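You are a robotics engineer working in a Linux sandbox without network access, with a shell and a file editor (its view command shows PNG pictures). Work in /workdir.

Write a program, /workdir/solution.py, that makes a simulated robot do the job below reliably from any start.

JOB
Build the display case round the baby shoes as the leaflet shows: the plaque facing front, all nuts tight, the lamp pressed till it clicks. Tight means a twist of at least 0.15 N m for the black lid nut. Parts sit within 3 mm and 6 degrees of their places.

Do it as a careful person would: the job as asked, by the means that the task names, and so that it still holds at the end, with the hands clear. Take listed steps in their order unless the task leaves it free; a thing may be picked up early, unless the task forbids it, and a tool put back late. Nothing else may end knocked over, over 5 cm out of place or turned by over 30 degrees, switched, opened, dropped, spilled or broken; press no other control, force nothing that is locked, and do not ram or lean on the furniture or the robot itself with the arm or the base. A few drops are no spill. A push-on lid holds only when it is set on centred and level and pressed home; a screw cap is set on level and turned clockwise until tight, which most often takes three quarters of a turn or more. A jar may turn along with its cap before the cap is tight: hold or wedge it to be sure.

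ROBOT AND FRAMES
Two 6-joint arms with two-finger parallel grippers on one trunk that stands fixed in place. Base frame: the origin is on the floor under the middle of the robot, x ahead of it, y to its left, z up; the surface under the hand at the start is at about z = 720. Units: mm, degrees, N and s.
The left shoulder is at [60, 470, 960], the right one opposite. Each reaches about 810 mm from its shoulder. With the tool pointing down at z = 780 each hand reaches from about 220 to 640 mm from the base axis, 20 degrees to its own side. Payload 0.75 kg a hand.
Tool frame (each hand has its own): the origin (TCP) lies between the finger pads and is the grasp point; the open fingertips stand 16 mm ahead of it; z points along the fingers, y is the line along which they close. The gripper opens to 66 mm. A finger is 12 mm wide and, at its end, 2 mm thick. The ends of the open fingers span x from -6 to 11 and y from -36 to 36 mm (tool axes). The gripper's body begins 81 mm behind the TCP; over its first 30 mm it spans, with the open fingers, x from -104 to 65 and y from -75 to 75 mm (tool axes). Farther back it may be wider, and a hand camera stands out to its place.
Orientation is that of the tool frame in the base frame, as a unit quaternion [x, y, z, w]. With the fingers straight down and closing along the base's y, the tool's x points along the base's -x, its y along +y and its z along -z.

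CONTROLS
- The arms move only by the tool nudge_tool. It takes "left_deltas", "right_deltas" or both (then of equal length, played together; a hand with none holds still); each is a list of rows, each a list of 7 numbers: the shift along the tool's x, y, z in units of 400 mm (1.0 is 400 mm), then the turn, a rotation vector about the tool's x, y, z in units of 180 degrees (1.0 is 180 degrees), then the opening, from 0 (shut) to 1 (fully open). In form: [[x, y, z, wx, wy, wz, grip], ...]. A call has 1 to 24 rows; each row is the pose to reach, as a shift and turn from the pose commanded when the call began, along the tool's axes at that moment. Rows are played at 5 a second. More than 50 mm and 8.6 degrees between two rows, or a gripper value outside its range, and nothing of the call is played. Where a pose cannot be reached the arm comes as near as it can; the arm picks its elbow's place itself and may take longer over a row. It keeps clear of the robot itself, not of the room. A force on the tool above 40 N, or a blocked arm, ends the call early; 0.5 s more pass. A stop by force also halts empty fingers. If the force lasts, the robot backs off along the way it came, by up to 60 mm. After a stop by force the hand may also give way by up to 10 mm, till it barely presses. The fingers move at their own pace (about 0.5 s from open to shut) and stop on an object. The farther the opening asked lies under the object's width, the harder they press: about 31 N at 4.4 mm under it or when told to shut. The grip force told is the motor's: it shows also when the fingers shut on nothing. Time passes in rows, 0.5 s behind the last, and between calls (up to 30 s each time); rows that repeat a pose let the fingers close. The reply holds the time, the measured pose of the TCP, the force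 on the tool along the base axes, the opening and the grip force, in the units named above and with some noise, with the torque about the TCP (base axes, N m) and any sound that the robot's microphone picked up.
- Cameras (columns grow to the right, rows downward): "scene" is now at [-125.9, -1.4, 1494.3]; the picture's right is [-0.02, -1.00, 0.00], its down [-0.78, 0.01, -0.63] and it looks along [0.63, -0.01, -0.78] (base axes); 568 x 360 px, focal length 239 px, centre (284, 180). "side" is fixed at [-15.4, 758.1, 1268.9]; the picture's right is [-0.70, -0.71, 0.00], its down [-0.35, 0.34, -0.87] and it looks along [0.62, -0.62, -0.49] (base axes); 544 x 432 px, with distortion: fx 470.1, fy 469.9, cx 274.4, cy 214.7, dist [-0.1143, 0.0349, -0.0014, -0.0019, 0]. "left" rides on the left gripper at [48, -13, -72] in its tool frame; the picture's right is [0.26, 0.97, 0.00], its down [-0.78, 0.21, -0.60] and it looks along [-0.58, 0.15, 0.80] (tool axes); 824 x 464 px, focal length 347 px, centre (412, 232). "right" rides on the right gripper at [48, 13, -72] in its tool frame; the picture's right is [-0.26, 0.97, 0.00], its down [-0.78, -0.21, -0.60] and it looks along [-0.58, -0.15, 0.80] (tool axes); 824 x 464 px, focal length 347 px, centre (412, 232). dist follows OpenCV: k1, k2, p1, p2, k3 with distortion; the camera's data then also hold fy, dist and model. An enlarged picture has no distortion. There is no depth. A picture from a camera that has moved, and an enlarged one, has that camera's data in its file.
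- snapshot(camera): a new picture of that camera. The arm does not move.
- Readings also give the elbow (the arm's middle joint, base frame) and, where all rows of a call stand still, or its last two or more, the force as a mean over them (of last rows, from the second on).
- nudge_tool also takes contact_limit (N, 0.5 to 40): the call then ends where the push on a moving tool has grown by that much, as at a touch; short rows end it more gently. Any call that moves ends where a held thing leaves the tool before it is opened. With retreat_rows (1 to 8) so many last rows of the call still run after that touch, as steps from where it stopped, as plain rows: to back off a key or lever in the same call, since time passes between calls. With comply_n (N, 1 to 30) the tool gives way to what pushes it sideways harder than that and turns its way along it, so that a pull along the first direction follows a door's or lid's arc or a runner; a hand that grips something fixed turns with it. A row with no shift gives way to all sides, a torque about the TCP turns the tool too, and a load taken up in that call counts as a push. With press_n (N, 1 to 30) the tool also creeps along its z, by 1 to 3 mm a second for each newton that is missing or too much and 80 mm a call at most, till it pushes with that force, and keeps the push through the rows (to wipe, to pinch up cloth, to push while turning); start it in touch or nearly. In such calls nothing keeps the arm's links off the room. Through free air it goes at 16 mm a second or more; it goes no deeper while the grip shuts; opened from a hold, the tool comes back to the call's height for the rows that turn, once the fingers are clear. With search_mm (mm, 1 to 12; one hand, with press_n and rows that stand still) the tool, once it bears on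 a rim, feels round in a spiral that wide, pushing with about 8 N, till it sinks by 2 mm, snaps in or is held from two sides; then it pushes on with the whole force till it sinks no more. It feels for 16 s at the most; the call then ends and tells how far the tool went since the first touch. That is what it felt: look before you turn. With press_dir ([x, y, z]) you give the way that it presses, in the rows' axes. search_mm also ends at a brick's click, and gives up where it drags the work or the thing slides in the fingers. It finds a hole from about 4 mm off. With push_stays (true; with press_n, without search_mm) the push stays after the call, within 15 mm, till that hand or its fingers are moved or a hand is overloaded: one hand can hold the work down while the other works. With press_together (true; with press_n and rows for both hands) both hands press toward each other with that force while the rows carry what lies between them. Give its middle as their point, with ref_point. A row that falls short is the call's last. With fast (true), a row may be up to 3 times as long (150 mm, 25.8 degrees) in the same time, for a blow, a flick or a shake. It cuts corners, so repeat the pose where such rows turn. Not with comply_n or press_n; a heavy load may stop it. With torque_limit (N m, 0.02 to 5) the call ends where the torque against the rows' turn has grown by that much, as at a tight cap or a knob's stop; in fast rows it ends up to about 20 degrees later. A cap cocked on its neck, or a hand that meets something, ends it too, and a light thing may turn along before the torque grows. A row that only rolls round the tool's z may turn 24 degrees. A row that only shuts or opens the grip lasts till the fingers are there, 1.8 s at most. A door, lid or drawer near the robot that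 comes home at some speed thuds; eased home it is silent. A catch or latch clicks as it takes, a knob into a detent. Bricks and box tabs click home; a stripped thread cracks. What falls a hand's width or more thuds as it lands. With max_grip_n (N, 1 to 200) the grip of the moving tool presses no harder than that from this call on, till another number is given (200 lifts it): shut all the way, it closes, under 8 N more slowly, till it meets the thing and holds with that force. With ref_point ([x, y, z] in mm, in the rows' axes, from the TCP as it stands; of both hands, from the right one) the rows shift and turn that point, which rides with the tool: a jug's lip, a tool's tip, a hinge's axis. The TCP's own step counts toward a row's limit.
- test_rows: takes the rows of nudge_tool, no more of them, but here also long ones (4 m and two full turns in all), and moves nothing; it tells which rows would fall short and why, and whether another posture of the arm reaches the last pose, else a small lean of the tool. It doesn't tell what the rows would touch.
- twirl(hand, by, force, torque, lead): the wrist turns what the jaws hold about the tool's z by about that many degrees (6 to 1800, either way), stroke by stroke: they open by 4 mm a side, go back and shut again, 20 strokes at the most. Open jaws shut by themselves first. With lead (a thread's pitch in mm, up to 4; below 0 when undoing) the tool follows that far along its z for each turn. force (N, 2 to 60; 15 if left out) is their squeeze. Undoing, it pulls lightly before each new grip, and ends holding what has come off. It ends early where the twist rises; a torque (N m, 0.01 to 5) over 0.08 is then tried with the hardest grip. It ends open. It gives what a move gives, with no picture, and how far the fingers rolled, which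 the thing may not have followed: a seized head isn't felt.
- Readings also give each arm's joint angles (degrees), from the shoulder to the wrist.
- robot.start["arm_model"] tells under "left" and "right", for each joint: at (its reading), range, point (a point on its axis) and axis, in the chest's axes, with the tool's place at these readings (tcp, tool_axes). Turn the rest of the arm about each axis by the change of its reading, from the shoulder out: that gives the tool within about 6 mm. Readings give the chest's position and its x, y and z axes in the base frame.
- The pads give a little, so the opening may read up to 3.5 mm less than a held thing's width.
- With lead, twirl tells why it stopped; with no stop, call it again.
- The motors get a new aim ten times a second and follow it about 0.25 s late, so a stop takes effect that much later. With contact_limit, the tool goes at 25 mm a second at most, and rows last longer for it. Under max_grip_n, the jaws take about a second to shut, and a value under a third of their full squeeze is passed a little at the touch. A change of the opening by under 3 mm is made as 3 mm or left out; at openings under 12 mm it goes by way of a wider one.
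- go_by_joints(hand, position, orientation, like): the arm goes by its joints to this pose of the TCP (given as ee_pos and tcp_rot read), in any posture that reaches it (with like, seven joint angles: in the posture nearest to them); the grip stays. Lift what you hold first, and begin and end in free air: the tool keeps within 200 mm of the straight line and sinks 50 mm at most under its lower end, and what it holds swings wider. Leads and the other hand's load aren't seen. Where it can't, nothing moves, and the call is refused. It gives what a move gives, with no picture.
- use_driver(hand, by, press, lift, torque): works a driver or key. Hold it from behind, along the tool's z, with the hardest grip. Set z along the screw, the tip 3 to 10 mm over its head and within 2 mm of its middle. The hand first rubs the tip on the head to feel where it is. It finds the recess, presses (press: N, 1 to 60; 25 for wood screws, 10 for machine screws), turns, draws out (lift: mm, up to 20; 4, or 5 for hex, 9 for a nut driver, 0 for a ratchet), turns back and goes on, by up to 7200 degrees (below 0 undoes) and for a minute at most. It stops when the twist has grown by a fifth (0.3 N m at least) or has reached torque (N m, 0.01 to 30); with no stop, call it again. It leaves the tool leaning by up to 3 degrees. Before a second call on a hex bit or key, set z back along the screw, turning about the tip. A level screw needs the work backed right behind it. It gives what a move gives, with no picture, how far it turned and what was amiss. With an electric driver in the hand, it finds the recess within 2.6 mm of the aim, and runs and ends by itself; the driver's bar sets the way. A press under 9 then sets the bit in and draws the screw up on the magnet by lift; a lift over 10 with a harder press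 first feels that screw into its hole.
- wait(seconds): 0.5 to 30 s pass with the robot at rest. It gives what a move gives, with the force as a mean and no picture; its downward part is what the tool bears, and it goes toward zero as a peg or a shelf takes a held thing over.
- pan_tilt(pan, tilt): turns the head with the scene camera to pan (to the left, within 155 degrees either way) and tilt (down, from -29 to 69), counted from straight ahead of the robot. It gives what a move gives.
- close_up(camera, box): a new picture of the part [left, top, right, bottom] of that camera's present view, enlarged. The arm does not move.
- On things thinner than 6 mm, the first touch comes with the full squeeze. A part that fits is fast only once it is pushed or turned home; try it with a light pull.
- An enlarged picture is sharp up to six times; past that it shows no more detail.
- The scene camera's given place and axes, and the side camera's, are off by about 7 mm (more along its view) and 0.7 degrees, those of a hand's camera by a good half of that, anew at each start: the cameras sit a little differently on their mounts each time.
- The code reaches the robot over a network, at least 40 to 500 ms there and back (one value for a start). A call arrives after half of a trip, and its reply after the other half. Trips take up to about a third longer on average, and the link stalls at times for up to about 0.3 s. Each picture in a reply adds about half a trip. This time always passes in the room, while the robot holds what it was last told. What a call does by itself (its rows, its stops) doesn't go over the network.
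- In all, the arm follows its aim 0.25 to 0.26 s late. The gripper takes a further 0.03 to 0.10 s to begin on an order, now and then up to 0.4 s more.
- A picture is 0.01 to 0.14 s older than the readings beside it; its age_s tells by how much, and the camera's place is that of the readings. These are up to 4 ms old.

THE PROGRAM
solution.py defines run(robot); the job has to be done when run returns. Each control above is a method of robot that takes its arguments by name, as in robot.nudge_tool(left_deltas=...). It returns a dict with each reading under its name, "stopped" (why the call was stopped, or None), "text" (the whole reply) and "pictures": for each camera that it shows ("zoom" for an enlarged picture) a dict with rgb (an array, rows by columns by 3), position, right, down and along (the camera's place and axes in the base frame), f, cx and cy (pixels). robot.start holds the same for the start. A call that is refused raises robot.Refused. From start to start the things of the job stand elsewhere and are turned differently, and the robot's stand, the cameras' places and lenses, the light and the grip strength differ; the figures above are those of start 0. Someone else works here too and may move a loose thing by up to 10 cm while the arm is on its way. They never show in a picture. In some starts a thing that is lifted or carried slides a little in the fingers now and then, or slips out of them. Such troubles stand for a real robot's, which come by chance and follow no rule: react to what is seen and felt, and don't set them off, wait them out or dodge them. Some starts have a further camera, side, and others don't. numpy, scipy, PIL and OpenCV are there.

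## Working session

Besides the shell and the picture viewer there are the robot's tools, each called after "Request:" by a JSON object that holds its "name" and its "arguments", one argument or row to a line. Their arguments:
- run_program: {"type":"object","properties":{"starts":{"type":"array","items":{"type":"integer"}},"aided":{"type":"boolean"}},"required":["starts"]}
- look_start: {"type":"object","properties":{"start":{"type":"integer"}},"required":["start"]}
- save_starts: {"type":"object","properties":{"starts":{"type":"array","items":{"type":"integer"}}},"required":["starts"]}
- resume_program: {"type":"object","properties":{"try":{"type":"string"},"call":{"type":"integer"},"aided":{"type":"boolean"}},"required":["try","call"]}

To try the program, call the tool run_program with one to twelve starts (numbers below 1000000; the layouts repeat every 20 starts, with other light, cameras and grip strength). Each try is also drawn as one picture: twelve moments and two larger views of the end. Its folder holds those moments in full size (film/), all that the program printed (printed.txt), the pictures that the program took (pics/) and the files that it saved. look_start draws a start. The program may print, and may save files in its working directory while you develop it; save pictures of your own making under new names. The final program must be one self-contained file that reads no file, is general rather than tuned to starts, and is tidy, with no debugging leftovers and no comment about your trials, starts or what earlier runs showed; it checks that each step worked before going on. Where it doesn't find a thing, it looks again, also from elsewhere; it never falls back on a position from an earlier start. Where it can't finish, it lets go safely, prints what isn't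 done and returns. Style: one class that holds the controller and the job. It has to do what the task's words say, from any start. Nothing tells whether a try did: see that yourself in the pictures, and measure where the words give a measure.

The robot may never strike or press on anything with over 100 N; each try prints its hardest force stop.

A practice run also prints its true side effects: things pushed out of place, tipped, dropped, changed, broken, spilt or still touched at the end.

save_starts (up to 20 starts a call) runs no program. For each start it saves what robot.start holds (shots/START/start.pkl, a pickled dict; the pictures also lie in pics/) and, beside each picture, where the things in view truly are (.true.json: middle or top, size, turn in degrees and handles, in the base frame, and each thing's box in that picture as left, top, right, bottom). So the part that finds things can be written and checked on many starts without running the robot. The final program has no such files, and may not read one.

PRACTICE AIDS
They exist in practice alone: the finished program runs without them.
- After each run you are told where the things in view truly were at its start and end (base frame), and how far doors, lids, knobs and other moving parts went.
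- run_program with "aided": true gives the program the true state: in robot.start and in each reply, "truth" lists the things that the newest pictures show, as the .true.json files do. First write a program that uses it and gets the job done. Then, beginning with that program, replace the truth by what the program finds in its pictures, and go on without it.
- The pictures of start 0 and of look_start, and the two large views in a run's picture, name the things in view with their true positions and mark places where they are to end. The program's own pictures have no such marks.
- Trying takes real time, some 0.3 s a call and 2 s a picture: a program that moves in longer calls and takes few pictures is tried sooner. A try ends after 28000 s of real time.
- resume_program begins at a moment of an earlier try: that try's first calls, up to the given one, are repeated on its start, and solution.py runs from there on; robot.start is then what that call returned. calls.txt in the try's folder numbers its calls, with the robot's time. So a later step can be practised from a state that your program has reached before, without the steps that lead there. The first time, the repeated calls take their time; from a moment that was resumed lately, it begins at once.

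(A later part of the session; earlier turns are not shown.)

View /workdir/runs/031_start361/film.png

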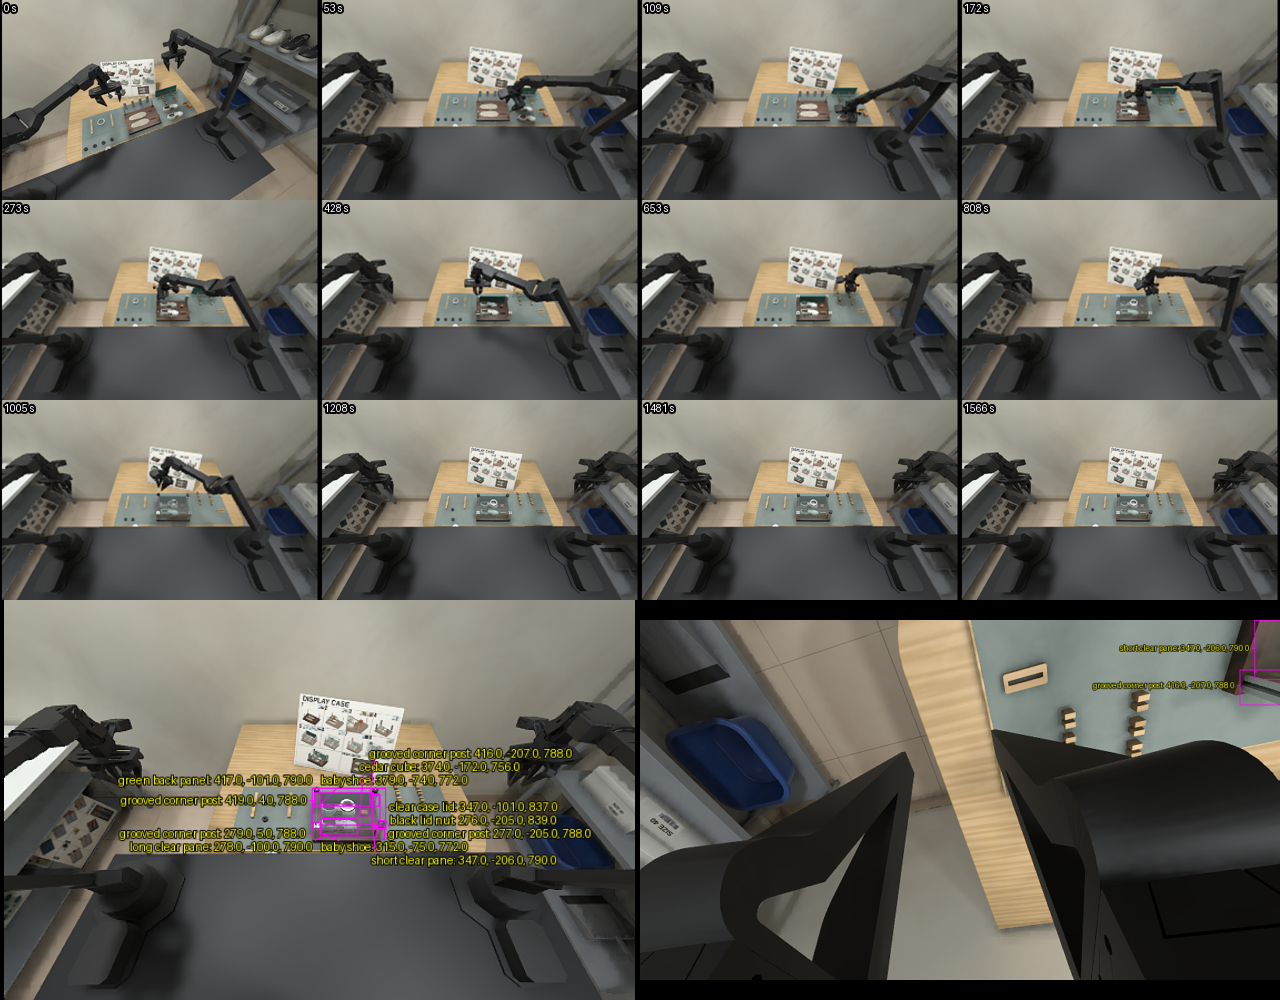

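```bash
cd /workdir && cat src/h_plan.py && sed -n 1640,1660p runs/031_start361/log.txt && sed -n 1720,1735p runs/031_start361/log.txt && sed -n 1818,1845p runs/031_start361/log.txt; ls runs/031_start361 | head -40
```

```text
    # ------------------------------------------------------------ choosing hand and grasp

    def strain(self, arm, poses):
        """What speaks against these tool poses: infinite out of the arm's range, more near its end or an earlier failure."""
        shoulder = where(arm.seats[0])[:3, 3]
        flat = poses.reshape(-1, 4, 4)
        joints, stretch = backward(shoulder, flat), np.linalg.norm(wrist_of(flat) - shoulder, axis=1)
        spare = np.minimum(joints - JOINT_RANGES[:, 0], JOINT_RANGES[:, 1] - joints).min(1)
        cost = np.clip((stretch - REACH + 30) / 30, 0, None) ** 2 * 0.6 + np.clip(1 - spare / 12, 0, None) + np.abs(joints[:, 5]) / 600
        for failed in arm.shunned:
            cost += 2.5 * ((np.linalg.norm(flat[:, :3, 3] - failed[:3, 3], axis=1) < 25)
                           & (np.sum(flat[:, :3, :3] * failed[:3, :3], (1, 2)) > 1 + 2 * np.cos(25 * DEG)))
        return np.where((stretch < REACH) & (spare > 0), cost, np.inf).reshape(poses.shape[:-2])

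    def crowding(self, arm, poses, opening, obstacles, own=NOTHING):
        """What speaks against the gripper at these poses; own is a thing that only the fingers may come near.

        The arm keeps clear of the trunk by its readings, so there the pose as it would be read counts too.
        """
        hand, fingers, body = hand_solids(opening, -arm.side), np.inf, np.inf
        for pose in poses:
            solids = apply(pose, hand)
            fingers = min(fingers, clearance(solids[:4], obstacles))
            body = min(body, clearance(solids[4:], np.vstack([obstacles, own])))
            if solids[..., 0].min() < TRUNK[..., 0].max() + 50:
                body = min(body, clearance(apply(forward(arm.shoulder, self.joints_for(arm, pose)), hand), TRUNK))
            if fingers < 0.8 or body < 4:
                return np.inf
        return max(0, 1 - fingers / 7) * 1.5 + (1 - body / 15)

    def taking(self, arm, thing):
        """The hand's ways to take a thing where it stands: the strain of each grasp, and a function for its crowding."""
        sort, obstacles, at = thing.kind, self.obstacles(thing), where(thing)
        grasps, costs = grasps_of(sort)
        picks, own = self.leaned(arm, at @ grasps) if sort.pane or at[2, 2] < 0.5 else at @ grasps, apply(at, sort.solids)
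        leans = np.linalg.norm(picks[:, :3, 2] - (at @ grasps)[:, :3, 2], axis=1) / DEG

        @functools.cache
        def crowding(index):
            poses = [picks[index], picks[index] @ shift(z=-35)]
            return min((self.crowding(arm, poses, opening, obstacles, own) + cost, opening)
                       for opening, cost in ((opening_for(sort, grasps[index]), 0), (span(sort, grasps[index]) + 11, 0.7)))

        return costs + awkwardness(picks) + leans + np.maximum(self.strain(arm, picks), self.strain(arm, shift(z=25) @ picks)), crowding

    def setting(self, arm, thing, spot):
        """The same for setting it down at a place, for each grasp and seat."""
        grasps, costs = grasps_of(thing.kind)
        sets, obstacles = (where(self.base) @ spot.seats) @ grasps[:, None], self.obstacles(thing)
        known = {}

        def crowding(index, seat):
            pose = sets[index, seat]
            key = tuple(pose.round(2).ravel())
            if key not in known:
                known[key] = self.crowding(arm, [pose, pose @ shift(z=-30)], span(thing.kind, grasps[index]) + 6, obstacles)
            return known[key]

        strain = np.maximum(self.strain(arm, sets), self.strain(arm, shift(z=spot.depth + 12) @ sets))
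        return costs[:, None] + awkwardness(sets) + strain, crowding

    def direct_plan(self, arm, thing, spot, limit):
        """The best way for one hand to bring a thing to a place, if it costs less than limit."""
        (take, at_take), (put, at_put), best = self.taking(arm, thing), self.setting(arm, thing, spot), None
        least = take + put.min(1)
        for index in np.argsort(least):
            if least[index] >= limit:
                break
            for seat in np.argsort(put[index]):
                cost = take[index] + at_take(index)[0] + put[index, seat]
                if cost >= limit:
                    break
                cost += at_put(index, seat)
                if cost < limit:
                    limit, best = cost, Record(cost=cost, thing=thing, arm=arm, grasp=grasps_of(thing.kind)[0][index],
                                               opening=at_take(index)[1], spot=spot, seat=spot.seats[seat], passing=None)
        return best

    def passing_plan(self, giver, taker, thing, spot, limit):
        """The best way to take a thing with one hand and pass it to the other."""
        (take, at_take), (put, at_put) = self.taking(giver, thing), self.setting(taker, thing, spot)
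        grasps = grasps_of(thing.kind)[0]
        if min(take) + put.min() + 2 >= limit:
            return None
        take = np.array([cost + at_take(index)[0] if cost < limit else np.inf for index, cost in enumerate(take)])
        for index, seat in np.argwhere(put < limit):
            put[index, seat] += at_put(index, seat)
        bodies = grasps[:, :3, 3] - 110 * grasps[:, :3, 2]
        total = np.where(np.linalg.norm(bodies[:, None] - bodies, axis=2) > 125, take[:, None] + put.min(1) + 2, np.inf)
        middle = frame(-np.mean(thing.kind.holds, 0))
        meetings = np.array([shift(x, y, 905) @ spin(Z, yaw) @ spin(Y, pitch) @ middle for x in (330, 380) for y in (-70, 0, 70)
                             for yaw in (-110, -90, -70, 70, 90, 110) for pitch in (-20, 0, 20)])
        for first, second in zip(*np.unravel_index(np.argsort(total, axis=None)[:6000], total.shape)):
            if total[first, second] >= limit:
                break
            giving, taking = ([apply(grasp @ shift(z=-back), hand_solids(opening_for(thing.kind, grasp), -arm.side)) for back in (0, 40)]
                              for grasp, arm in ((grasps[first], giver), (grasps[second], taker)))
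            if clearance(giving[0], np.vstack(taking)) > 12 and clearance(giving[1], taking[0]) > 12:
                strain = sum(self.strain(arm, meetings @ grasps[index] @ shift(z=-back))
                             for index, arm in ((first, giver), (second, taker)) for back in (0, 60))
                strain += np.abs(meetings[:, 2, 0])
                if np.isfinite(strain.min()):
                    passing = Record(arm=taker, grasp=grasps[second], meeting=meetings[strain.argmin()])
                    return Record(cost=total[first, second], thing=thing, arm=giver, grasp=grasps[first], opening=at_take(first)[1],
                                  spot=spot, seat=spot.seats[put[second].argmin()], passing=passing)
        return None

    def free_spots(self, thing):
        """Level places with room for a thing and the fingers: on the mat and, for a small thing, on the base or the lid."""
        size, base, obstacles = np.ptp(thing.kind.solids, axis=(0, 1)), where(self.base), self.obstacles(thing)
        spots = [(where(self.mat) @ shift(x, y) @ spin(Z, -90), 48) for x in range(-120, 121, 24) for y in range(-384, 385, 24)]
        if thing.kind.tumbles and self.placed(LID):
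            spots += [(base @ shift(x, y, ROOF), 40) for x in (-22, 22) for y in (-62, 62)]
        if thing.kind.tumbles and not self.placed(POST):
            spots += [(base @ shift(x, -104), 10) for x in (-10, 10, 30)]
        return [pose for pose, margin in spots if clearance(apply(pose, block((*size[:2] + margin, 10), low=3)), obstacles) > 0]

    def resting_place(self, sort, pose, *mouths):
        pose = inverse(where(self.base)) @ pose
        return place(sort, *pose[:3, 3], yaw_of(pose), *mouths)

    def relay_plan(self, giver, taker, thing, spot, limit):
        """The best way to set a thing down where the other hand can fetch it."""
        if self.taking(giver, thing)[0].min() + self.setting(taker, thing, spot)[0].min() + 2.5 >= limit:
            return None
        poses = sorted(self.free_spots(thing), key=lambda pose: max(np.linalg.norm(pose[:3, 3] - arm.shoulder) for arm in self.arms))
        home, best = thing.pose, None
        near, far = poses[:3] + poses[4:9:2], poses[12::8]
        for pose, yaw in itertools.product(near + far, range(0, thing.kind.period or 1, 30)):
            if best is not None and any(pose is other for other in far):
                break
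            thing.pose = pose @ spin(Z, yaw)
            onward = self.direct_plan(taker, thing, spot, limit - 2.5)
            thing.pose = home
            if onward is not None:
                rest, left = self.resting_place(thing.kind, pose @ spin(Z, yaw)), limit - 2.5 - onward.cost
                first = self.direct_plan(giver, thing, rest, left)
                if first is None and best is None and thing.kind is PLAQUE:
                    first = self.passing_plan(giver, self.other(giver), thing, rest, left)
                if first is not None:
                    first.cost += 2.5 + onward.cost
                    limit, best = first.cost, first
        return best

    def plan(self, things, spot):
        """The best way to get one of these things to a place, or None. Either end of a lying post may become its top."""
        ways, best = [(self.direct_plan, [arm]) for arm in self.arms], None
        ways += [(self.passing_plan, arms) for arms in itertools.permutations(self.arms) if not spot.kind.tumbles]
        ways += [(self.relay_plan, arms) for arms in itertools.product(self.arms, repeat=2) if spot.kind.tumbles or spot.kind.topples]
        for (planner, arms), thing in itertools.product(ways, things):
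            home, either_way = thing.pose, thing.kind is POST and thing.pose[2, 2] < 0.5
            for thing.pose in (home, home @ shift(z=POST.height) @ spin(Y, 180)) if either_way else (home,):
                if found := planner(*arms, thing, spot, 25.0 if best is None else best.cost):
                    best, found.pose = found, thing.pose
            thing.pose = home
        if best is not None:
            best.thing.pose = best.pose
        return best

    def walled_in(self, thing):
        """Whether no hand could take a loose thing once the case stands."""
        self.stands.append(apply(where(self.base), CASE))
        ways = [self.taking(arm, thing) for arm in self.arms]
        self.stands.pop()
        return not any(np.isfinite(crowding(index)[0]) for costs, crowding in ways for index in np.flatnonzero(np.isfinite(costs)))

    def escape_plan(self, thing):
        """The best way to move a thing to a free spot well away from the base."""
        case, best = apply(where(self.base), CASE), None
        poses = [pose for pose in self.free_spots(thing) if pose[0, 3] > 250 and clearance(apply(pose, thing.kind.solids), case, 45) >= 45]
        for pose, arm in itertools.product(sorted(poses, key=lambda pose: np.linalg.norm(pose[:2, 3] - case.mean(1)[0, :2]))[:8], self.arms):
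            best = self.direct_plan(arm, thing, self.resting_place(thing.kind, pose), 25.0 if best is None else best.cost) or best
        return best

    def turning_plan(self, spot):
        """The hand, and its grasps round a nut from first to last, for a long clockwise stroke with little tilt."""
        at, obstacles, best = where(self.base) @ spot.seats[0], self.obstacles(spot.thing), None
        for tilt, arm in itertools.product(sorted(range(-50, 51, 5), key=abs), self.arms):
            if best is not None and best.worth > 7.5 * STROKE_ROWS - 1.5 * abs(tilt):
                break
            grasps = np.array([grasp_at((0, 0, 8.5), turn, tilt) for turn in np.arange(0, -360, -7.5)])
            poses = at @ grasps
            costs = np.maximum(self.strain(arm, poses), self.strain(arm, shift(z=20) @ poses))
            for index in np.flatnonzero(np.isfinite(costs)):
                costs[index] += self.crowding(arm, [poses[index]], NUT.width + 12, obstacles)
            rolls = backward(arm.shoulder, poses)[:, 5]
            for first in np.flatnonzero(np.isfinite(costs)):
                run = (first + np.arange(STROKE_ROWS + 1)) % len(poses)
                run = run[np.cumprod(np.isfinite(costs[run]) & (np.abs(np.diff(rolls[run], prepend=rolls[first])) < 30)) > 0]
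                worth = 7.5 * (len(run) - 1) - 1.5 * abs(tilt) - 10 * costs[run].mean()
                if len(run) > 3 and (best is None or worth > best.worth):
                    best = Record(worth=worth, arm=arm, grasps=grasps[run])
        return best

    def vantage(self, arms, points, sides, worker=None):
        """The hand and pose from which these points are best seen, as nearly as may be from one of these sides, or None.

        It keeps away from the arm worker and from the room under it.
        """
        obstacles, best, limit = self.obstacles(), None, 12.0
        busy = NOTHING if worker is None else self.arm_solids(worker, True)
        screens = np.vstack([self.obstacles(worker and worker.held, opaque=True), busy])
        busy = np.vstack([busy - depth * Z for depth in (0, 55, 110)])
        options = np.array(list(itertools.product(range(0, 360, 15), range(-15, 61, 15), (230, 290, 350))))
        for arm in arms:
            lens, ray = arm.camera.pose[:3, 3], arm.camera.pose[:3, :3] @ unit([0, -0.3, 1])
            poses = np.array([frame(points.mean(0)) @ spin(Z, yaw) @ spin(Y, -tilt) @ DOWN @ frame(-lens - distance * ray)
                              for yaw, tilt, distance in options])
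            costs = self.strain(arm, poses) + options[:, 2] / 200 + 6 * (1 + np.min(poses[:, :3, :3] @ ray @ unit(sides).T, 1))
            if worker is not None:
                costs[(wrist_of(poses)[:, 1] - wrist_of(where(worker.tool))[1]) * arm.side < 80] = np.inf
            for index in np.argsort(costs):
                if costs[index] >= limit:
                    break
                hand, eye = apply(poses[index], hand_solids(OPEN, -arm.side)), apply(poses[index], lens)
                cost = costs[index] + 4 * hidden(points - eye, screens - eye).mean()
                if cost < limit and clearance(hand, obstacles, 30) >= 30 and clearance(hand, busy, 45) >= 45:
                    limit, best = cost, Record(arm=arm, pose=poses[index])
        return best
[986 t996]      see left post NO m0.39 n76 [ 0.4 -0.4 -1.  -0.3 -0.2  0.3] sd [0.2 0.7 0.8 0.3 0.1 0.3]
[986 t996]      see left nut ok m0.71 n99 [ 0.4 -0.4 -0.1 -0.5 -0.2  1.7] sd [0.1 0.1 0.4 0.6 0.5 0.9]
[986 t996] released [ 0.2  0.5  3.5  0.3 -0.1 -0. ]
[986 t996] TURN right tilt -20.0 rows 20
[989 t1005]      see right base ok m0.59 n29 [ 0.2 -0.3 -0.1 -0.  -0.  -0. ] sd [0.3 0.4 0.9 0.2 0.2 0.2]
[989 t1005]      see right post ok m0.75 n80 [ 0.2  0.2 -1.3  0.1 -0.4  0.1] sd [0.4 0.2 0.6 0.1 0.2 0.2]
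[989 t1005]      see right post ok m0.80 n56 [ 0.3 -0.7 -0.2 -0.1 -0.2  0.1] sd [0.3 0.7 1.  0.3 0.2 0.3]
[989 t1005]      see right nut ok m0.78 n91 [ 0.1  0.6  0.1  0.1 -0.2  1.1] sd [0.2 0.3 0.4 0.5 0.5 1. ]
[991 t1006]      see right base NO m0.45 n24 [ 0.1  0.2  0.2  0.  -0.  -0. ] sd [0.3 0.3 0.7 0.2 0.1 0.1]
[991 t1006]      see right post ok m0.77 n85 [ 0.1  0.1 -0.7 -0.1 -0.2  0.1] sd [0.4 0.2 0.5 0.1 0.2 0.2]
[991 t1006]      see right post ok m0.78 n35 [ 0.1 -0.4 -0.3 -0.  -0.1 -0. ] sd [0.3 0.7 1.  0.3 0.3 0.3]
[991 t1006]      see right nut ok m0.83 n101 [-0.1  0.3  0.2 -0.3 -0.3  1.7] sd [0.1 0.2 0.3 0.4 0.4 0.9]
[996 t1011] SETBACK the fingers do not get round the nut
[998 t1012]      see scene base ok m0.55 n92 [-0.3  0.2  0.5 -0.  -0.1  0. ] sd [0.3 0.1 0.6 0.1 0.1 0.1]
[1000 t1017]      see scene base ok m0.60 n92 [-0.4  0.   0.7 -0.  -0.   0. ] sd [0.3 0.1 0.6 0.1 0.1 0.1]
[1000 t1017]      see scene nut ok m0.95 n52 [ 3.9  0.1 -5.7  0.2 -0.3  0. ] sd [3.8 0.2 4.5 0.7 0.7 1. ]
[1000 t1017] TURN left tilt -20.0 rows 20
[1002 t1021]      see left base NO m0.33 n4 [-0.  -0.3 -0.  -0.   0.  -0. ] sd [1.1 0.4 1.  0.2 0.2 0.2]
[1002 t1021]      see left post ok m0.75 n71 [-1.  -1.5 -1.1  0.1 -0.1  0.1] sd [0.4 0.5 0.6 0.3 0.2 0.3]
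[1002 t1021]      see left nut ok m0.82 n92 [ 0.5  1.  -0.3 -0.2 -0.6  0.9] sd [0.3 0.2 0.4 0.5 0.5 1. ]
[1004 t1022]      see left base NO m0.38 n6 [ 0.1  0.6  0.   0.1 -0.   0. ] sd [0.7 0.3 0.9 0.2 0.2 0.2]
[1074 t1170]      see scene nut ok m0.88 n16 [ 4.9  0.  -6.3  0.1 -0.1  0. ] sd [7.  0.3 8.4 0.9 0.9 1. ]
[1075 t1170]      see left base NO m0.56 n9 [-0.  -0.3  0.  -0.   0.  -0. ] sd [1.  0.3 0.9 0.2 0.2 0.2]
[1075 t1170]      see left post ok m0.66 n74 [-1.4  0.1  0.3  0.   0.1 -0.1] sd [0.1 0.5 0.6 0.3 0.1 0.3]
[1075 t1170]      see left nut ok m0.79 n99 [ 0.7  0.7 -0.6  0.3  0.  -0.8] sd [0.3 0.1 0.3 0.5 0.4 1. ]
[1075 t1170] PLAN nut [ -70.  -105.    81.5] left tilt -40.0 hold [ 0.   0.  10.4] cost 4.8  
[1077 t1203]      see left nut NO m0.07 n85 [-1.9 -2.6 -1.8  0.5  1.4  0. ] sd [0.3 0.5 1.1 1.4 1.2 1. ]
[1077 t1203] SETBACK the nut is not where it was
[1079 t1204]      see scene base ok m0.60 n92 [-0.2  0.1  0.6 -0.  -0.1 -0.1] sd [0.3 0.1 0.6 0.1 0.1 0.1]
[1087 t1208]      see scene base ok m0.63 n72 [-0.3  0.1  0.4 -0.  -0.  -0. ] sd [0.4 0.1 0.7 0.1 0.1 0.1]
[1087 t1208] found nut [ 10.4 301.5 -22.1] [-0. -0.  1.] [0. 1. 0.] scene 0.95 32.86 False
[1087 t1208] PLAN nut [ -70.  -105.    81.5] left tilt -40.0 hold [ 0.   0.  10.4] cost 4.79  
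[1089 t1243]      see left nut ok m0.93 n87 [ 0.1 -0.5  0.5 -0.5  0.3  0.3] sd [0.1 0.3 0.6 0.6 0.6 1. ]
[1091 t1245]      see left nut ok m0.89 n99 [-0.3  0.6  0.8  0.   0.3  0.6] sd [0.1 0.1 0.3 0.5 0.5 0.9]
[1094 t1248]   closed off [-0.1  2.  -0.5 -0.2 -0.2  0.1] gap 20.0 force 32.4 [0. 0. 0.]
[1096 t1249]      see left nut ok m0.72 n86 [-0.3 -0.1  1.6  1.2  1.1  0.8] sd [0.1 0.1 0.3 0.5 0.6 0.9]
[1101 t1268]      see scene base ok m0.57 n47 [-0.  0. -0.  0. -0. -0.] sd [0.5 0.2 0.9 0.1 0.1 0.1]
[1200 t1452]      see scene nut ok m0.75 n59 [ 2.6 -1.5 -4.3 -0.1 -0.4  0.1] sd [2.5 1.2 4.1 0.7 0.7 1. ]
[1201 t1452]      see right base ok m0.47 n75 [-0.2  0.2  0.2 -0.  -0.1  0. ] sd [0.1 0.1 0.5 0.1 0.1 0.1]
[1201 t1452]      see right post ok m0.65 n147 [ 0.7  0.  -0.5  0.2  0.2  0.1] sd [0.4 0.1 0.5 0.1 0.2 0.2]
[1201 t1452]      see right post ok m0.79 n37 [-0.2 -0.1 -0.7  0.1 -0.1 -0.1] sd [0.3 0.1 0.9 0.1 0.2 0.2]
[1201 t1452]      see right post ok m0.80 n100 [-1.5  0.3 -2.3 -0.1  0.1 -0. ] sd [0.9 0.2 0.6 0.2 0.3 0.3]
[1201 t1452]      see right nut ok m0.75 n98 [-0.   0.  -0.5  0.7 -0.6  0.9] sd [0.1 0.2 0.4 0.6 0.5 1. ]
[1201 t1452] SETBACK no nut is found within reach
[1203 t1476]      see scene base ok m0.58 n90 [-0.4  0.   0.7 -0.  -0.1 -0. ] sd [0.3 0.1 0.6 0.1 0.1 0.1]
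[1211 t1481]      see scene base ok m0.61 n71 [-0.1  0.1  0.2  0.  -0.   0. ] sd [0.4 0.1 0.7 0.1 0.1 0.1]
[1211 t1481] found nut [  9.9 301.3 -22. ] [-0. -0.  1.] [0. 1. 0.] scene 0.95 32.86 False
[1211 t1481] SETBACK no nut is found within reach
[1212 t1481]      see scene base ok m0.59 n90 [-0.3  0.1  0.5 -0.  -0.1  0. ] sd [0.3 0.1 0.6 0.1 0.1 0.1]
[1219 t1481]      see scene base ok m0.61 n71 [-0.2  0.   0.3 -0.  -0.   0. ] sd [0.4 0.1 0.7 0.1 0.1 0.1]
[1219 t1481] found nut [ 10.  301.3 -22. ] [-0. -0.  1.] [0. 1. 0.] scene 0.95 32.88 False
[1219 t1481] SETBACK no nut is found within reach
[1220 t1481]      see scene base ok m0.59 n90 [-0.3  0.   0.5 -0.  -0.  -0. ] sd [0.3 0.1 0.6 0.1 0.1 0.1]
[1227 t1481]      see scene base ok m0.61 n71 [-0.3  0.1  0.6 -0.  -0.   0. ] sd [0.4 0.1 0.7 0.1 0.1 0.1]
[1227 t1481] found nut [ 10.  301.3 -22.1] [-0. -0.  1.] [0. 1. 0.] scene 0.95 32.81 False
[1227 t1481] SETBACK no nut is found within reach
[1228 t1481]      see scene base ok m0.59 n90 [-0.4  0.1  0.5  0.  -0.   0. ] sd [0.3 0.1 0.6 0.1 0.1 0.1]
[1235 t1481]      see scene base ok m0.61 n71 [-0.1 -0.   0.4 -0.  -0.   0. ] sd [0.4 0.1 0.7 0.1 0.1 0.1]
[1235 t1481] found nut [ 10.  301.3 -22.1] [-0.  0.  1.] [ 0.  1. -0.] scene 0.95 32.86 False
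[1235 t1481] SETBACK no nut is found within reach
[1235 t1481] FAIL no nut is found within reach
[1235 t1481] END cpu 281.27
calls.txt
ck107.pkl
ck1075.pkl
ck1201.pkl
ck132.pkl
ck157.pkl
ck194.pkl
ck231.pkl
ck269.pkl
ck309.pkl
ck380.pkl
ck447.pkl
ck514.pkl
ck52.pkl
ck82.pkl
ck820.pkl
ck850.pkl
ck956.pkl
film
film.png
kept.pkl
log.txt
moves.pkl
ov
pics
printed.txt
solution.py
```

```bash
cd /workdir && cat src/e_parts.py && cat dev/log.py
```

```text
# ---------------------------------------------------------------- the kit

TABLE, MAT_HEIGHT, BASE_HEIGHT, MAT_SIZE = 720.0, 10.0, 22.0, np.array([291.0, 829.5])
RODS = [(70, -105), (70, 105), (-70, -105), (-70, 105)]
ROD_TOP, POST_TOP, LID_THICKNESS, RING_TOP = 92.0, 76.5, 5.0, 17.0
ROOF = POST_TOP + LID_THICKNESS
MIRROR = np.array([1, -1, 1])


def kind(name, model, solids, period, grain=2.5, **more):
    """A kind of thing. Its frame lies in the middle of its foot, and it looks the same after a turn by period.

    It is searched for by its mark and known by its portrait, which includes the stand that it is delivered in;
    raised is its foot's height over the mat there, and faint the least contrast of its edges.
    A fit has to match better than sure to find it, and better than good to follow it.
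    holds are the points where the pads may take it, turns and tilts the hand's directions, width what the pads then span.
    feet are the points that have to find an opening, within play. In there it may lean by about rocks, and is seated below snug.
    One that tumbles is small enough to stand anywhere, and after a fall it may be tipped by the angles topples.
    """
    solids = np.vstack(solids)
    usual = dict(portrait=model, mark=model, stand_solids=NOTHING, raised=0.0, faint=4.0, good=0.45, sure=0.58, clear=False,
                 pane=False, tumbles=False, topples=(), turns=(0, 180), tilts=range(-55, 56, 5), grasps=None,
                 feet=[(0, 0, 0)], play=0.7, rocks=1.0, snug=3.0)
    return Record(name=name, model=model, solids=solids, period=period, grain=grain, height=solids[..., 2].max(initial=0),
                  **{**usual, **more})


def base_kind():
    """The base's frame lies in the middle of its top. Its hollows are kept by their middles, since parts come to cover them."""
    side = np.array([[0, -45.0], [17.1, -33.6], [24.1, -16.2], [27.05, 10.9], [20.1, 75.6], [15.6, 86.2], [0, 96.7]])
    sole = np.vstack([side, side[-2:0:-1] * [-1, 1]])
    hollows = {(x, 26): rim(sole + [x, 0], 0, DARK) for x in (32, -32)}
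    hollows[28, -71], hollows[-36, -71] = rim(rectangle(25.6, 25.6, 28, -71), 0), rim(rectangle(5.2, 41.2, -36, -71), 0, BRIGHT)
    body = [prism(rectangle(170, 240), -BASE_HEIGHT, 0, REDDISH)[:8]]
    for x, y in RODS:
        hollows[x, y] = np.vstack([rim(rectangle(21.2, 21.2, x, y), 0), prism(circle(2.7, x, y), 5, 76)[48:]])
        body.append(prism(circle(3, x, y), 79, 90)[48:])
    solids = [block((170, 240, BASE_HEIGHT), low=-BASE_HEIGHT)] + [block((3.5, 3.5, ROD_TOP), x, y) for x, y in RODS]
    return kind('base', np.vstack(body + list(hollows.values())), solids, 360, 6.0, raised=BASE_HEIGHT, body=body, hollows=hollows)


def shoe_kind():
    skin = np.array([[-64, 0, 10], [-62, 11, 12], [-51, 18.5, 13], [-23, 19.3, 9], [25.7, 23.8, 11], [41, 22.1, 12],
                     [53.5, 17.2, 13], [62.3, 8.8, 16], [65.1, 0, 16.5], [-63.1, 0, 45.5], [-59.7, 8.2, 45.2], [-50, 15, 39.4],
                     [-24.7, 15.8, 37.4], [-8.5, 14.3, 40.7], [39, 18.5, 23.6], [54.3, 10.8, 23.6]])
    collar = np.array([[-14.8, 0, 44.6], [-11.9, 10.1, 43.3], [-23.1, 12.8, 37.8], [-36.1, 13.2, 35.4], [-49.1, 11.2, 40.5],
                       [-56.9, 6, 44.4], [-59.5, 0, 45]])
    badge = np.array([[-15.5, 19.1, 12.9], [9, 21.6, 13.6], [14.3, 20.7, 25.6], [16.8, 15.1, 33.1], [-7, 14.7, 41.2],
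                      [-14.1, 19.7, 20.5], [-15.5, 19.1, 12.9]])
    outward = unit([0, 1, 0.3])
    model = [rounded(np.vstack([skin, skin[skin[:, 1] > 0] * MIRROR]), BRIGHT),
             border(np.vstack([collar, (collar * MIRROR)[-2::-1]]), Z, DARK),
             border(badge[::-1], outward, DARK), border(badge * MIRROR, outward * MIRROR, DARK)]
    solids = [block((128, 45, 23)), wedge((-64, 40, -21, 21, 23), (-63, -5, -14, 14, 45))]
    return kind('shoe', np.vstack(model), solids, 360, 4.0, holds=[(x, 0, 14) for x in (0, -15, 15, -30, 30, -42, 42)], width=43.0, good=0.35,
                feet=[(60, 0, 0), (-60, 0, 0)], play=1.5, snug=0.9)


def post_kind():
    quarter = np.array([(10, 2.75), (10, 10), (2.75, 10), (2.75, 5.8), (-2.75, 5.8)])
    outline = np.vstack([quarter @ np.linalg.matrix_power([[0, 1], [-1, 0]], k) for k in range(4)])
    model = [prism(outline, 0, 81, weight=2.5)[:20], rim(circle(3.6, sides=12), 81, BRIGHT, 2.5), prism(rectangle(20, 20), 0, 81)[4:]]
    for out in (X, Y, -X, -Y):
        for across in (2.75, -2.75):
            ends = 10 * out + across * np.cross(Z, out) + np.outer([0, 81], Z)
            model.append(border(ends[::int(np.sign(across))], out, DARK))
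    return kind('post', np.vstack(model), [block((20, 20, 81))], 90, 2.0, holds=[(0, 0, 55), (0, 0, 70)],
                turns=range(0, 360, 45), tilts=range(-55, 91, 5), width=20.0, topples=(90, 68))


def pane_kind(name, length, tone=None):
    """A clear pane is searched for by its rack, the other one by its tone. Seen edge on, a pane shows its profile."""
    blocks, outline = [(x, y) for y in (-6, 6) for x in (-45, 45)], rectangle(length, 4)
    if tone is None:
        rack = np.vstack([prism(rectangle(13, 8, x, y), 0, 17, YELLOWISH)[:4] for x, y in blocks])
        model, profile = (prism(outline, 0, 75, ANY, shows, crease=ANY) for shows in (TINTED, ALWAYS))
        looks = dict(grain=3.0, portrait=np.vstack([profile, rack]), mark=rack, faint=2.0, good=0.3, clear=True)
    else:
        model = profile = prism(outline, 0, 75, crease=ANY)
        looks = dict(grain=5.0, **dict.fromkeys(('mark', 'portrait'), prism(outline, 0, 75, tone, crease=ANY)))
    holds = [(x, 0, z) for z in (57, 66) for x in (0, -15, 15, -30, 30, -45, 45, -60, 60) if abs(x) < length / 2 - 15]
    return kind(name, model, [block((length, 4, 75))], 180, pane=True, profile=profile, holds=holds, width=4.0,
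                stand_solids=np.vstack([block((13, 8, 17), x, y) for x, y in blocks]), **looks)


def lid_kind():
    ring = [prism(circle(23.9, sides=32), LID_THICKNESS, RING_TOP, BRIGHT, weight=2.0)[:32],
            rim(circle(19.4, sides=32), RING_TOP, BRIGHT, 2.0)]
    plate = [prism(rectangle(170, 240), 0, LID_THICKNESS, ANY, ALWAYS, crease=ANY)[:8]]
    holes = [patch(circle(4.2, x, y, 12), z, ANY) for x, y in RODS for z in (0, LID_THICKNESS)]
    return kind('lid', np.vstack(ring + plate + holes), [block((170, 240, LID_THICKNESS)), block((40, 40, RING_TOP))], 180, 2.0,
                faint=2.0, clear=True, good=0.3, raised=12.0, stand_solids=block((130, 150, 12), low=-12), mark=np.vstack(ring),
                holds=[(0, 0, 12.5)], turns=range(0, 360, 15), width=47.8, tilts=range(-35, 36, 5),
                feet=[(x, y, 0) for x, y in RODS], play=1.1)


def nut_kind():
    """Seen from straight above, the nut's top may shine as bright as the mat."""
    body, bore = prism(circle(10.87), 0, 11, DARK), circle(3.2, sides=12)
    model, portrait = [prism(circle(10.87), 0, 11)[:24], body[24:], rim(bore, 11, BRIGHT, 2.5)], np.vstack([body, rim(bore, 11, BRIGHT)])
    return kind('nut', np.vstack(model), [block((19, 19, 11))], 0, portrait=portrait, mark=portrait, faint=2.5, good=0.43, sure=0.78,
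                holds=[(0, 0, 7.5)], turns=range(0, 360, 15), width=21.5, tumbles=True, topples=(90,))


BASE, SHOE, POST, LID, NUT = base_kind(), shoe_kind(), post_kind(), lid_kind(), nut_kind()
MAT = kind('mat', patch(rectangle(*MAT_SIZE), 0, -YELLOWISH), [block((*MAT_SIZE, MAT_HEIGHT), low=-MAT_HEIGHT)], 180, good=0.3)
SHORT_PANE, LONG_PANE, PANEL = pane_kind('short pane', 127), pane_kind('long pane', 197), pane_kind('green panel', 197, GREENISH)
IN_STAND = np.vstack([prism(rectangle(40, 4), 8, 32, YELLOWISH), prism(rectangle(54, 24), 0, 8, YELLOWISH)[:8]])
PLAQUE = kind('plaque', prism(rectangle(40, 4), 0, 32, YELLOWISH), [block((40, 4, 32))], 360, 2.0, portrait=IN_STAND, mark=IN_STAND,
              stand_solids=block((54, 24, 8)), holds=[(x, 0, 21) for x in (0, -10, 10)], width=4.0, topples=(90,), rocks=4.0)
CUBE = kind('cube', prism(rectangle(23.7, 23.7), 0, 23.9, REDDISH), [block((24, 24, 24))], 90, holds=[(0, 0, 17)],
            turns=range(0, 360, 90), width=24.0, tumbles=True)
LAMP = kind('lamp', np.vstack([prism(circle(19.2), 0, 21, BRIGHT), patch(circle(6, sides=12), 23.3, DARK, 2.0)]),
            [block((34, 34, 23.3))], 0, 3.0, holds=[(0, 0, 17)], turns=np.arange(0, 360, 7.5), width=38.2, good=0.4, sure=0.72,
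            tumbles=True, topples=(90,))
KIT = [(SHOE, 2), (PANEL, 1), (LID, 1), (POST, 4), (LONG_PANE, 1), (SHORT_PANE, 2), (PLAQUE, 1), (LAMP, 1), (NUT, 4), (CUBE, 1)]
TABLE_TOP = block((2000, 3000, 30), 1190, low=TABLE - 30)
TRUNK = np.vstack([block((336, 1200, 333), low=500)] + [block((150, 150, 500), 60, y, 500) for y in (470, -470)])
CASE = block((170, 240, ROOF))
LEAFLET = wedge((171, 366, -240, 400, -8), (296, 366, -240, 400, 262))


def place(sort, x, y, z, yaw, *mouths, proud=0.0):
    """Where a part belongs in the base's frame; at the heights mouths over that seat it has to find an opening.

    It stands proud of the seat until it is screwed or pressed home; rest is what is left of that.
    """
    seats = np.array([shift(x, y, z) @ spin(Z, yaw + turn) for turn in range(0, 360, sort.period or 15)])
    return Record(kind=sort, seats=seats, mouths=mouths, depth=max(mouths, default=0), proud=proud, rest=proud, turned=0.0,
                  guides=[], thing=None, done=False)


def leaflet_steps():
    """The places to be filled, step by step; a place's guides are those whose parts form its opening."""
    posts = [place(POST, x, y, -5.2, 0, ROD_TOP + 3.2, 4.3) for x, y in RODS]
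    panes = [place(sort, x, y, 0, yaw, POST_TOP) for sort, x, y, yaw in
             ((PANEL, 70, 0, 90), (SHORT_PANE, 0, 105, 0), (SHORT_PANE, 0, -105, 0), (LONG_PANE, -70, 0, 90))]
    for pane in panes:
        pane.guides = sorted(posts, key=lambda post: np.linalg.norm(post.seats[0, :2, 3] - pane.seats[0, :2, 3]))[:2]
    lid, nuts = place(LID, 0, 0, POST_TOP, 0, ROD_TOP - POST_TOP), [place(NUT, x, y, ROOF, 0, ROD_TOP - ROOF, proud=4) for x, y in RODS]
    lamp = place(LAMP, 0, 0, ROOF, 0, RING_TOP - LID_THICKNESS, proud=3)
    lamp.guides = [lid]
    return [[place(SHOE, x, 26, -3, -90, 4) for x in (32, -32)],
            [place(CUBE, 28, -71, -8, 0, 8), place(PLAQUE, -36, -71, -8, -90, 8)],
            posts, panes, [lid], nuts, [lamp]]


def lowest(sort, pose):
    """The height of the lowest point of a thing at this pose."""
    return apply(pose, np.vstack([*sort.solids, sort.model[:, :3]]))[:, 2].min()


def grasp_at(hold, turn, tilt):
    """The tool's pose with the pads on this point; a tilted hand holds a little higher, to keep its tips off the floor."""
    rise = 5.3 * np.cos(tilt * DEG) + 6.5 * np.sin(abs(tilt) * DEG) - 5.3
    return frame(np.asarray(hold) + rise * Z) @ spin(Z, turn) @ spin(Y, -tilt) @ DOWN @ frame(-PAD)


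def spare_grasps(sort):
    """Grasps for what lies awkwardly: a hemmed-in shoe with the hand leaned aside, and the fallen plaque by its edges."""
    if sort is SHOE:
        return [grasp_at((x, 0, 15), turn, tilt) @ frame(PAD) @ spin(X, lean) @ frame(-PAD)
                for x in (0, -25, 25) for turn in sort.turns for tilt in range(-40, 41, 10) for lean in (-13, -7, 7, 13)]
    return [spin(X, 90 * side) @ grasp_at((0, 20 * side, 4.8), turn, tilt)
            for side in (1, -1) for turn in (90, 270) for tilt in sort.tilts if sort is PLAQUE]


def grasps_of(sort):
    """The tool poses, in the thing's frame, at which the hand may take it, and what speaks against each."""
    if sort.grasps is None:
        choices, spare = list(itertools.product(np.array(sort.holds, float), sort.turns, sort.tilts)), spare_grasps(sort)
        costs = [np.sum((hold - sort.holds[0]) ** 2) / 1400 + (sort is POST and turn % 90 > 0 or sort.pane and hold[2] > 60)
                 for hold, turn, _ in choices]
        sort.grasps = np.array([grasp_at(*choice) for choice in choices] + spare), np.array(costs + [4.0] * len(spare))
    return sort.grasps


def span(sort, grasp):
    """What the pads span at a grasp."""
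    return 40.0 if sort is PLAQUE and abs(grasp[0, 1]) > 0.5 else sort.width


def opening_for(sort, grasp):
    return min(span(sort, grasp) + 20, OPEN)


def awkwardness(poses):
    """What speaks against a tilted hand, the more so if its camera is underneath."""
    tilt, dip = np.arccos(np.clip(-poses[..., 2, 2], -1, 1)) / DEG, np.arcsin(np.clip(-poses[..., 2, 0], 0, 1)) / DEG
    return (tilt / 40) ** 2 + dip / 80


def least_gap(sort):
    """The least opening that the fingers read with such a thing between them."""
    return max(sort.width * 0.75 - 3.5, 0.8)
import pickle,time,os,traceback
np.set_printoptions(precision=1,suppress=True,linewidth=220)
class Spy:
    def __init__(s,robot,job): s.r,s.job,s.n,s.t=robot,job,0,0; s.start=robot.start; s.Refused=robot.Refused
    def __getattr__(s,name):
        def call(**kw):
            if getattr(s.job,'open_from',None):
                k,g=s.job.open_from; s.job.open_from=None
                for rows in (v for n,v in kw.items() if n.endswith('deltas')):
                    for row in rows[k:]: row[6]=g
            r=getattr(s.r,name)(**kw); s.n+=1; s.t=r.get('time_s',s.t)
            extra={k:v for k,v in kw.items() if k not in('left_deltas','right_deltas','position','orientation','press_dir','camera','box')}
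            if name not in('snapshot','close_up'):
                txt=' | '.join(l for l in r['text'].splitlines() if l.strip() and 'joints allow' not in l and not l.startswith(('time_s','left_','right_','chest','head pan')))
                if r['stopped'] or 'heard' in r['text'] or 'out of reach' in r['text']: s.job.note('   CALL',name,extra,'stopped',r['stopped'],txt[:500])
            return r
        return call
_fit=fit_edges
def fit_edges(view,model,*a,**k):
    Dev.used=model; return _fit(view,model,*a,**k)
class Dev(DisplayCase):
    def __init__(s,robot):
        s.f=open('log.txt','w'); os.makedirs('ov',exist_ok=True); s.robot=Spy(robot,s); s.cur=None; s.kept=[]; s.moves=[]
        if 'scene' not in robot.start.get('pictures',{}): robot.start['pictures']=pickle.load(open('/workdir/shots/0/start.pkl','rb'))['pictures']
        super().__init__(s.robot)
    def note(s,*a):
        print(f'[{s.robot.n} t{s.robot.t:.0f}]',*[np.round(x,2) if isinstance(x,(float,np.floating)) else x for x in a],file=s.f,flush=True)
    def snapshot(s,camera,box=None):
        v=super().snapshot(camera,box); v.n=s.robot.n; return v
    def sight(s,view,thing,model=None):
        f=super().sight(view,thing,model); f.view,f.thing,f.model=view,thing,s.used; s.last=f; return f
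    def believe(s,fit): s.last=fit; super().believe(fit)
    def observe(s,view,thing,loose=None,errors=None,model=None):
        start=inverse(where(view.camera))@where(thing)
        ok=super().observe(view,thing,loose,errors,model); f=s.last
        if f.shown>0: s.note('     see',view.camera.name,thing.kind.name,'ok' if ok else 'NO',f'm{f.match:.2f} n{f.shown:.0f}',f.step,'sd',np.sqrt(np.diag(f.doubt)))
        if hasattr(view,'n') and f.shown>0:
            to=inverse(where(view.camera))
            solids=apply(to,np.vstack([s.obstacles(thing,True)]+[s.arm_solids(a,a.camera is not view.camera) for a in s.arms if thing.parent is not a.tool]))
            if s.cur is None or s.cur[0] is not view: s.cur=(view,np.ascontiguousarray(view.image[...,::-1]))
            im=s.cur[1]
            for u in visible_samples(view,f.model,f.pose,solids,5).pixels.round().astype(int): im[u[1]:u[1]+2,u[0]:u[0]+2]=((0,255,0) if thing is s.base else (255,255,0)) if ok else (0,0,255)
            cv2.putText(im,str(view.n),(4,20),0,.7,(255,0,255),2); cv2.imwrite(f'ov/{view.n:04d}.jpg',im,[1,85])
            s.kept.append(dict(n=view.n,f=view.f,centre=view.centre,name=thing.kind.name,start=start,prior=f.prior,pose=f.pose,ok=ok,match=f.match,solids=solids.astype(np.float32),held=any(a.held is thing for a in s.arms),cam=view.camera.name,gap=[a.gap for a in s.arms],tool=[to@where(a.tool) for a in s.arms]))
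        return ok
    def plan(s,things,spot):
        p=super().plan(things,spot)
        if p: s.note('PLAN',spot.kind.name,spot.seats[0][:3,3],p.arm.name,'tilt',-np.degrees(np.arcsin(p.grasp[2,0])),'hold',apply(p.grasp,PAD),'cost',p.cost,'pass' if p.passing else '', 'relay' if p.spot is not spot else '')
        return p
    def follow(s,arm,poses,learn=True,**o):
        q0,tr=arm.joints.copy(),arm.trim.copy(); r=super().follow(arm,poses,learn,**o)
        s.moves.append(dict(n=s.robot.n,arm=arm.name,q0=q0,want=s.joints_for(arm,poses[-1]),prev=s.joints_for(arm,poses[-2]) if len(poses)>1 else q0,got=arm.joints.copy(),aim=backward(arm.shoulder,arm.command),trim=tr,learn=learn,miss=where(arm.tool)[:3,3]-poses[-1][:3,3],k=len(poses),held=arm.held and arm.held.kind.name,F=r[arm.name+'_force'],M=r[arm.name+'_torque'],step=arm.in_step))
        return r
    def save(s):
        class P(pickle.Pickler):
            def persistent_id(_,o): return next((k for k,v in globals().items() if v is o),None) if isinstance(o,Record) and hasattr(o,'period') else None
        for a in s.arms: a.reply={k:v for k,v in a.reply.items() if k!='pictures'}
        P(open(f'ck{s.robot.n}.pkl','wb')).dump(({k:v for k,v in vars(s).items() if k not in('f','robot','cur','kept','last','moves','steps','survey','calibrate','clear_site')},[[(p.thing,p.done,p.rest) for p in st] for st in s.steps],s.robot.n))
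    def load(s,path):
        class U(pickle.Unpickler):
            def persistent_load(_,k): return globals()[k]
        d,th,s.robot.n=U(open(path,'rb')).load(); vars(s).update(d)
        for t in s.things+s.lost: vars(t).setdefault('known',True); vars(t).setdefault('askew',False); vars(t).setdefault('home',None); vars(t).setdefault('seen',True)
        for st,t in zip(s.steps,th):
            for p,x in zip(st,sorted(t,key=lambda x:x[0] is not None and x[0].kind is PLAQUE)): p.thing,p.done,p.rest=x
    def finish(s):
        pickle.dump(s.moves,open('moves.pkl','wb'))
        pickle.dump(s.kept,open('kept.pkl','wb')); s.note('END cpu',time.process_time())
    def persist(s,work,*a,**k):
        if work!=s.complete: return super().persist(work,*a,**k)
        spot=a[0]
        if spot.done or [p is spot for st in s.steps for p in st].index(True)>=s.upto: return
        s.save()
        try: super().persist(work,*a,tries=5)
        except RuntimeError as e:
            s.note('FAIL',e)
            if not s.go_on: raise
            s.free_hands(); s.things=[t for t in s.things if not(t.kind is spot.kind and t.parent is None and t.home is not None)]; s.lost=[t for t in s.lost if t.kind is not spot.kind]
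    drops=(); slips={}; fuse=None; upto=99; go_on=False
    def attach(s,arm,thing,grasp):
        super().attach(arm,thing,grasp); name=thing.kind.name
        s.grips=getattr(s,'grips',[])+[name]; s.fuse=s.slips.get((name,s.grips.count(name)))
    def send(s,arm,aims,**o):
        if arm.held is not None and s.fuse is not None:
            if len(aims)>=s.fuse:
                thing,k=arm.held,s.fuse; s.fuse=arm.held=None; s.open_from=(k-1,min(1,(arm.gap+9)/66))
                super().send(arm,aims[:k+1]); arm.opening=arm.gap; s.note('DROP',thing.kind.name,where(thing)[:3,3],where(thing)[:3,2]); s.lose(thing); raise RuntimeError('dropped on purpose')
            s.fuse-=len(aims)
        return super().send(arm,aims,**o)
    def pick(s,plan):
        super().pick(plan)
        if s.robot.n>2100: raise KeyboardInterrupt
        s.picked=getattr(s,'picked',[])+[plan.thing.kind.name]
        for name,nth,tilt,axis,rise,aside in s.drops:
            if name==plan.thing.kind.name and s.picked.count(name)==nth:
                if axis is Z: s.base.pose=shift(*aside)@s.base.pose@spin(Z,tilt); s.note('DROP base belief'); continue
                arm=plan.arm; at=where(arm.tool); p=shift(*aside,rise)@frame(at[:3,3])@(spin(Y,tilt)@frame(turn=at[:3,:3]) if axis is None else frame(turn=at[:3,:3])@spin(axis,tilt))
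                s.move(arm,s.within_reach(arm,p)); s.note('DROP',name,where(plan.thing)[:3,3],where(plan.thing)[:3,2])
                arm.held=None; s.set_opening(arm,min(66,arm.gap+(3 if plan.thing.kind.pane else 40))); s.lose(plan.thing); raise RuntimeError('dropped on purpose')
def attempt(job,resume=None):
    if resume: job.load(resume); job.survey=lambda:None; job.calibrate=lambda a:None; sv=vars(job).copy()
    try: job.build()
    except (Exception,KeyboardInterrupt): job.note('CRASH',traceback.format_exc()); print(traceback.format_exc())
    finally: job.finish()
```

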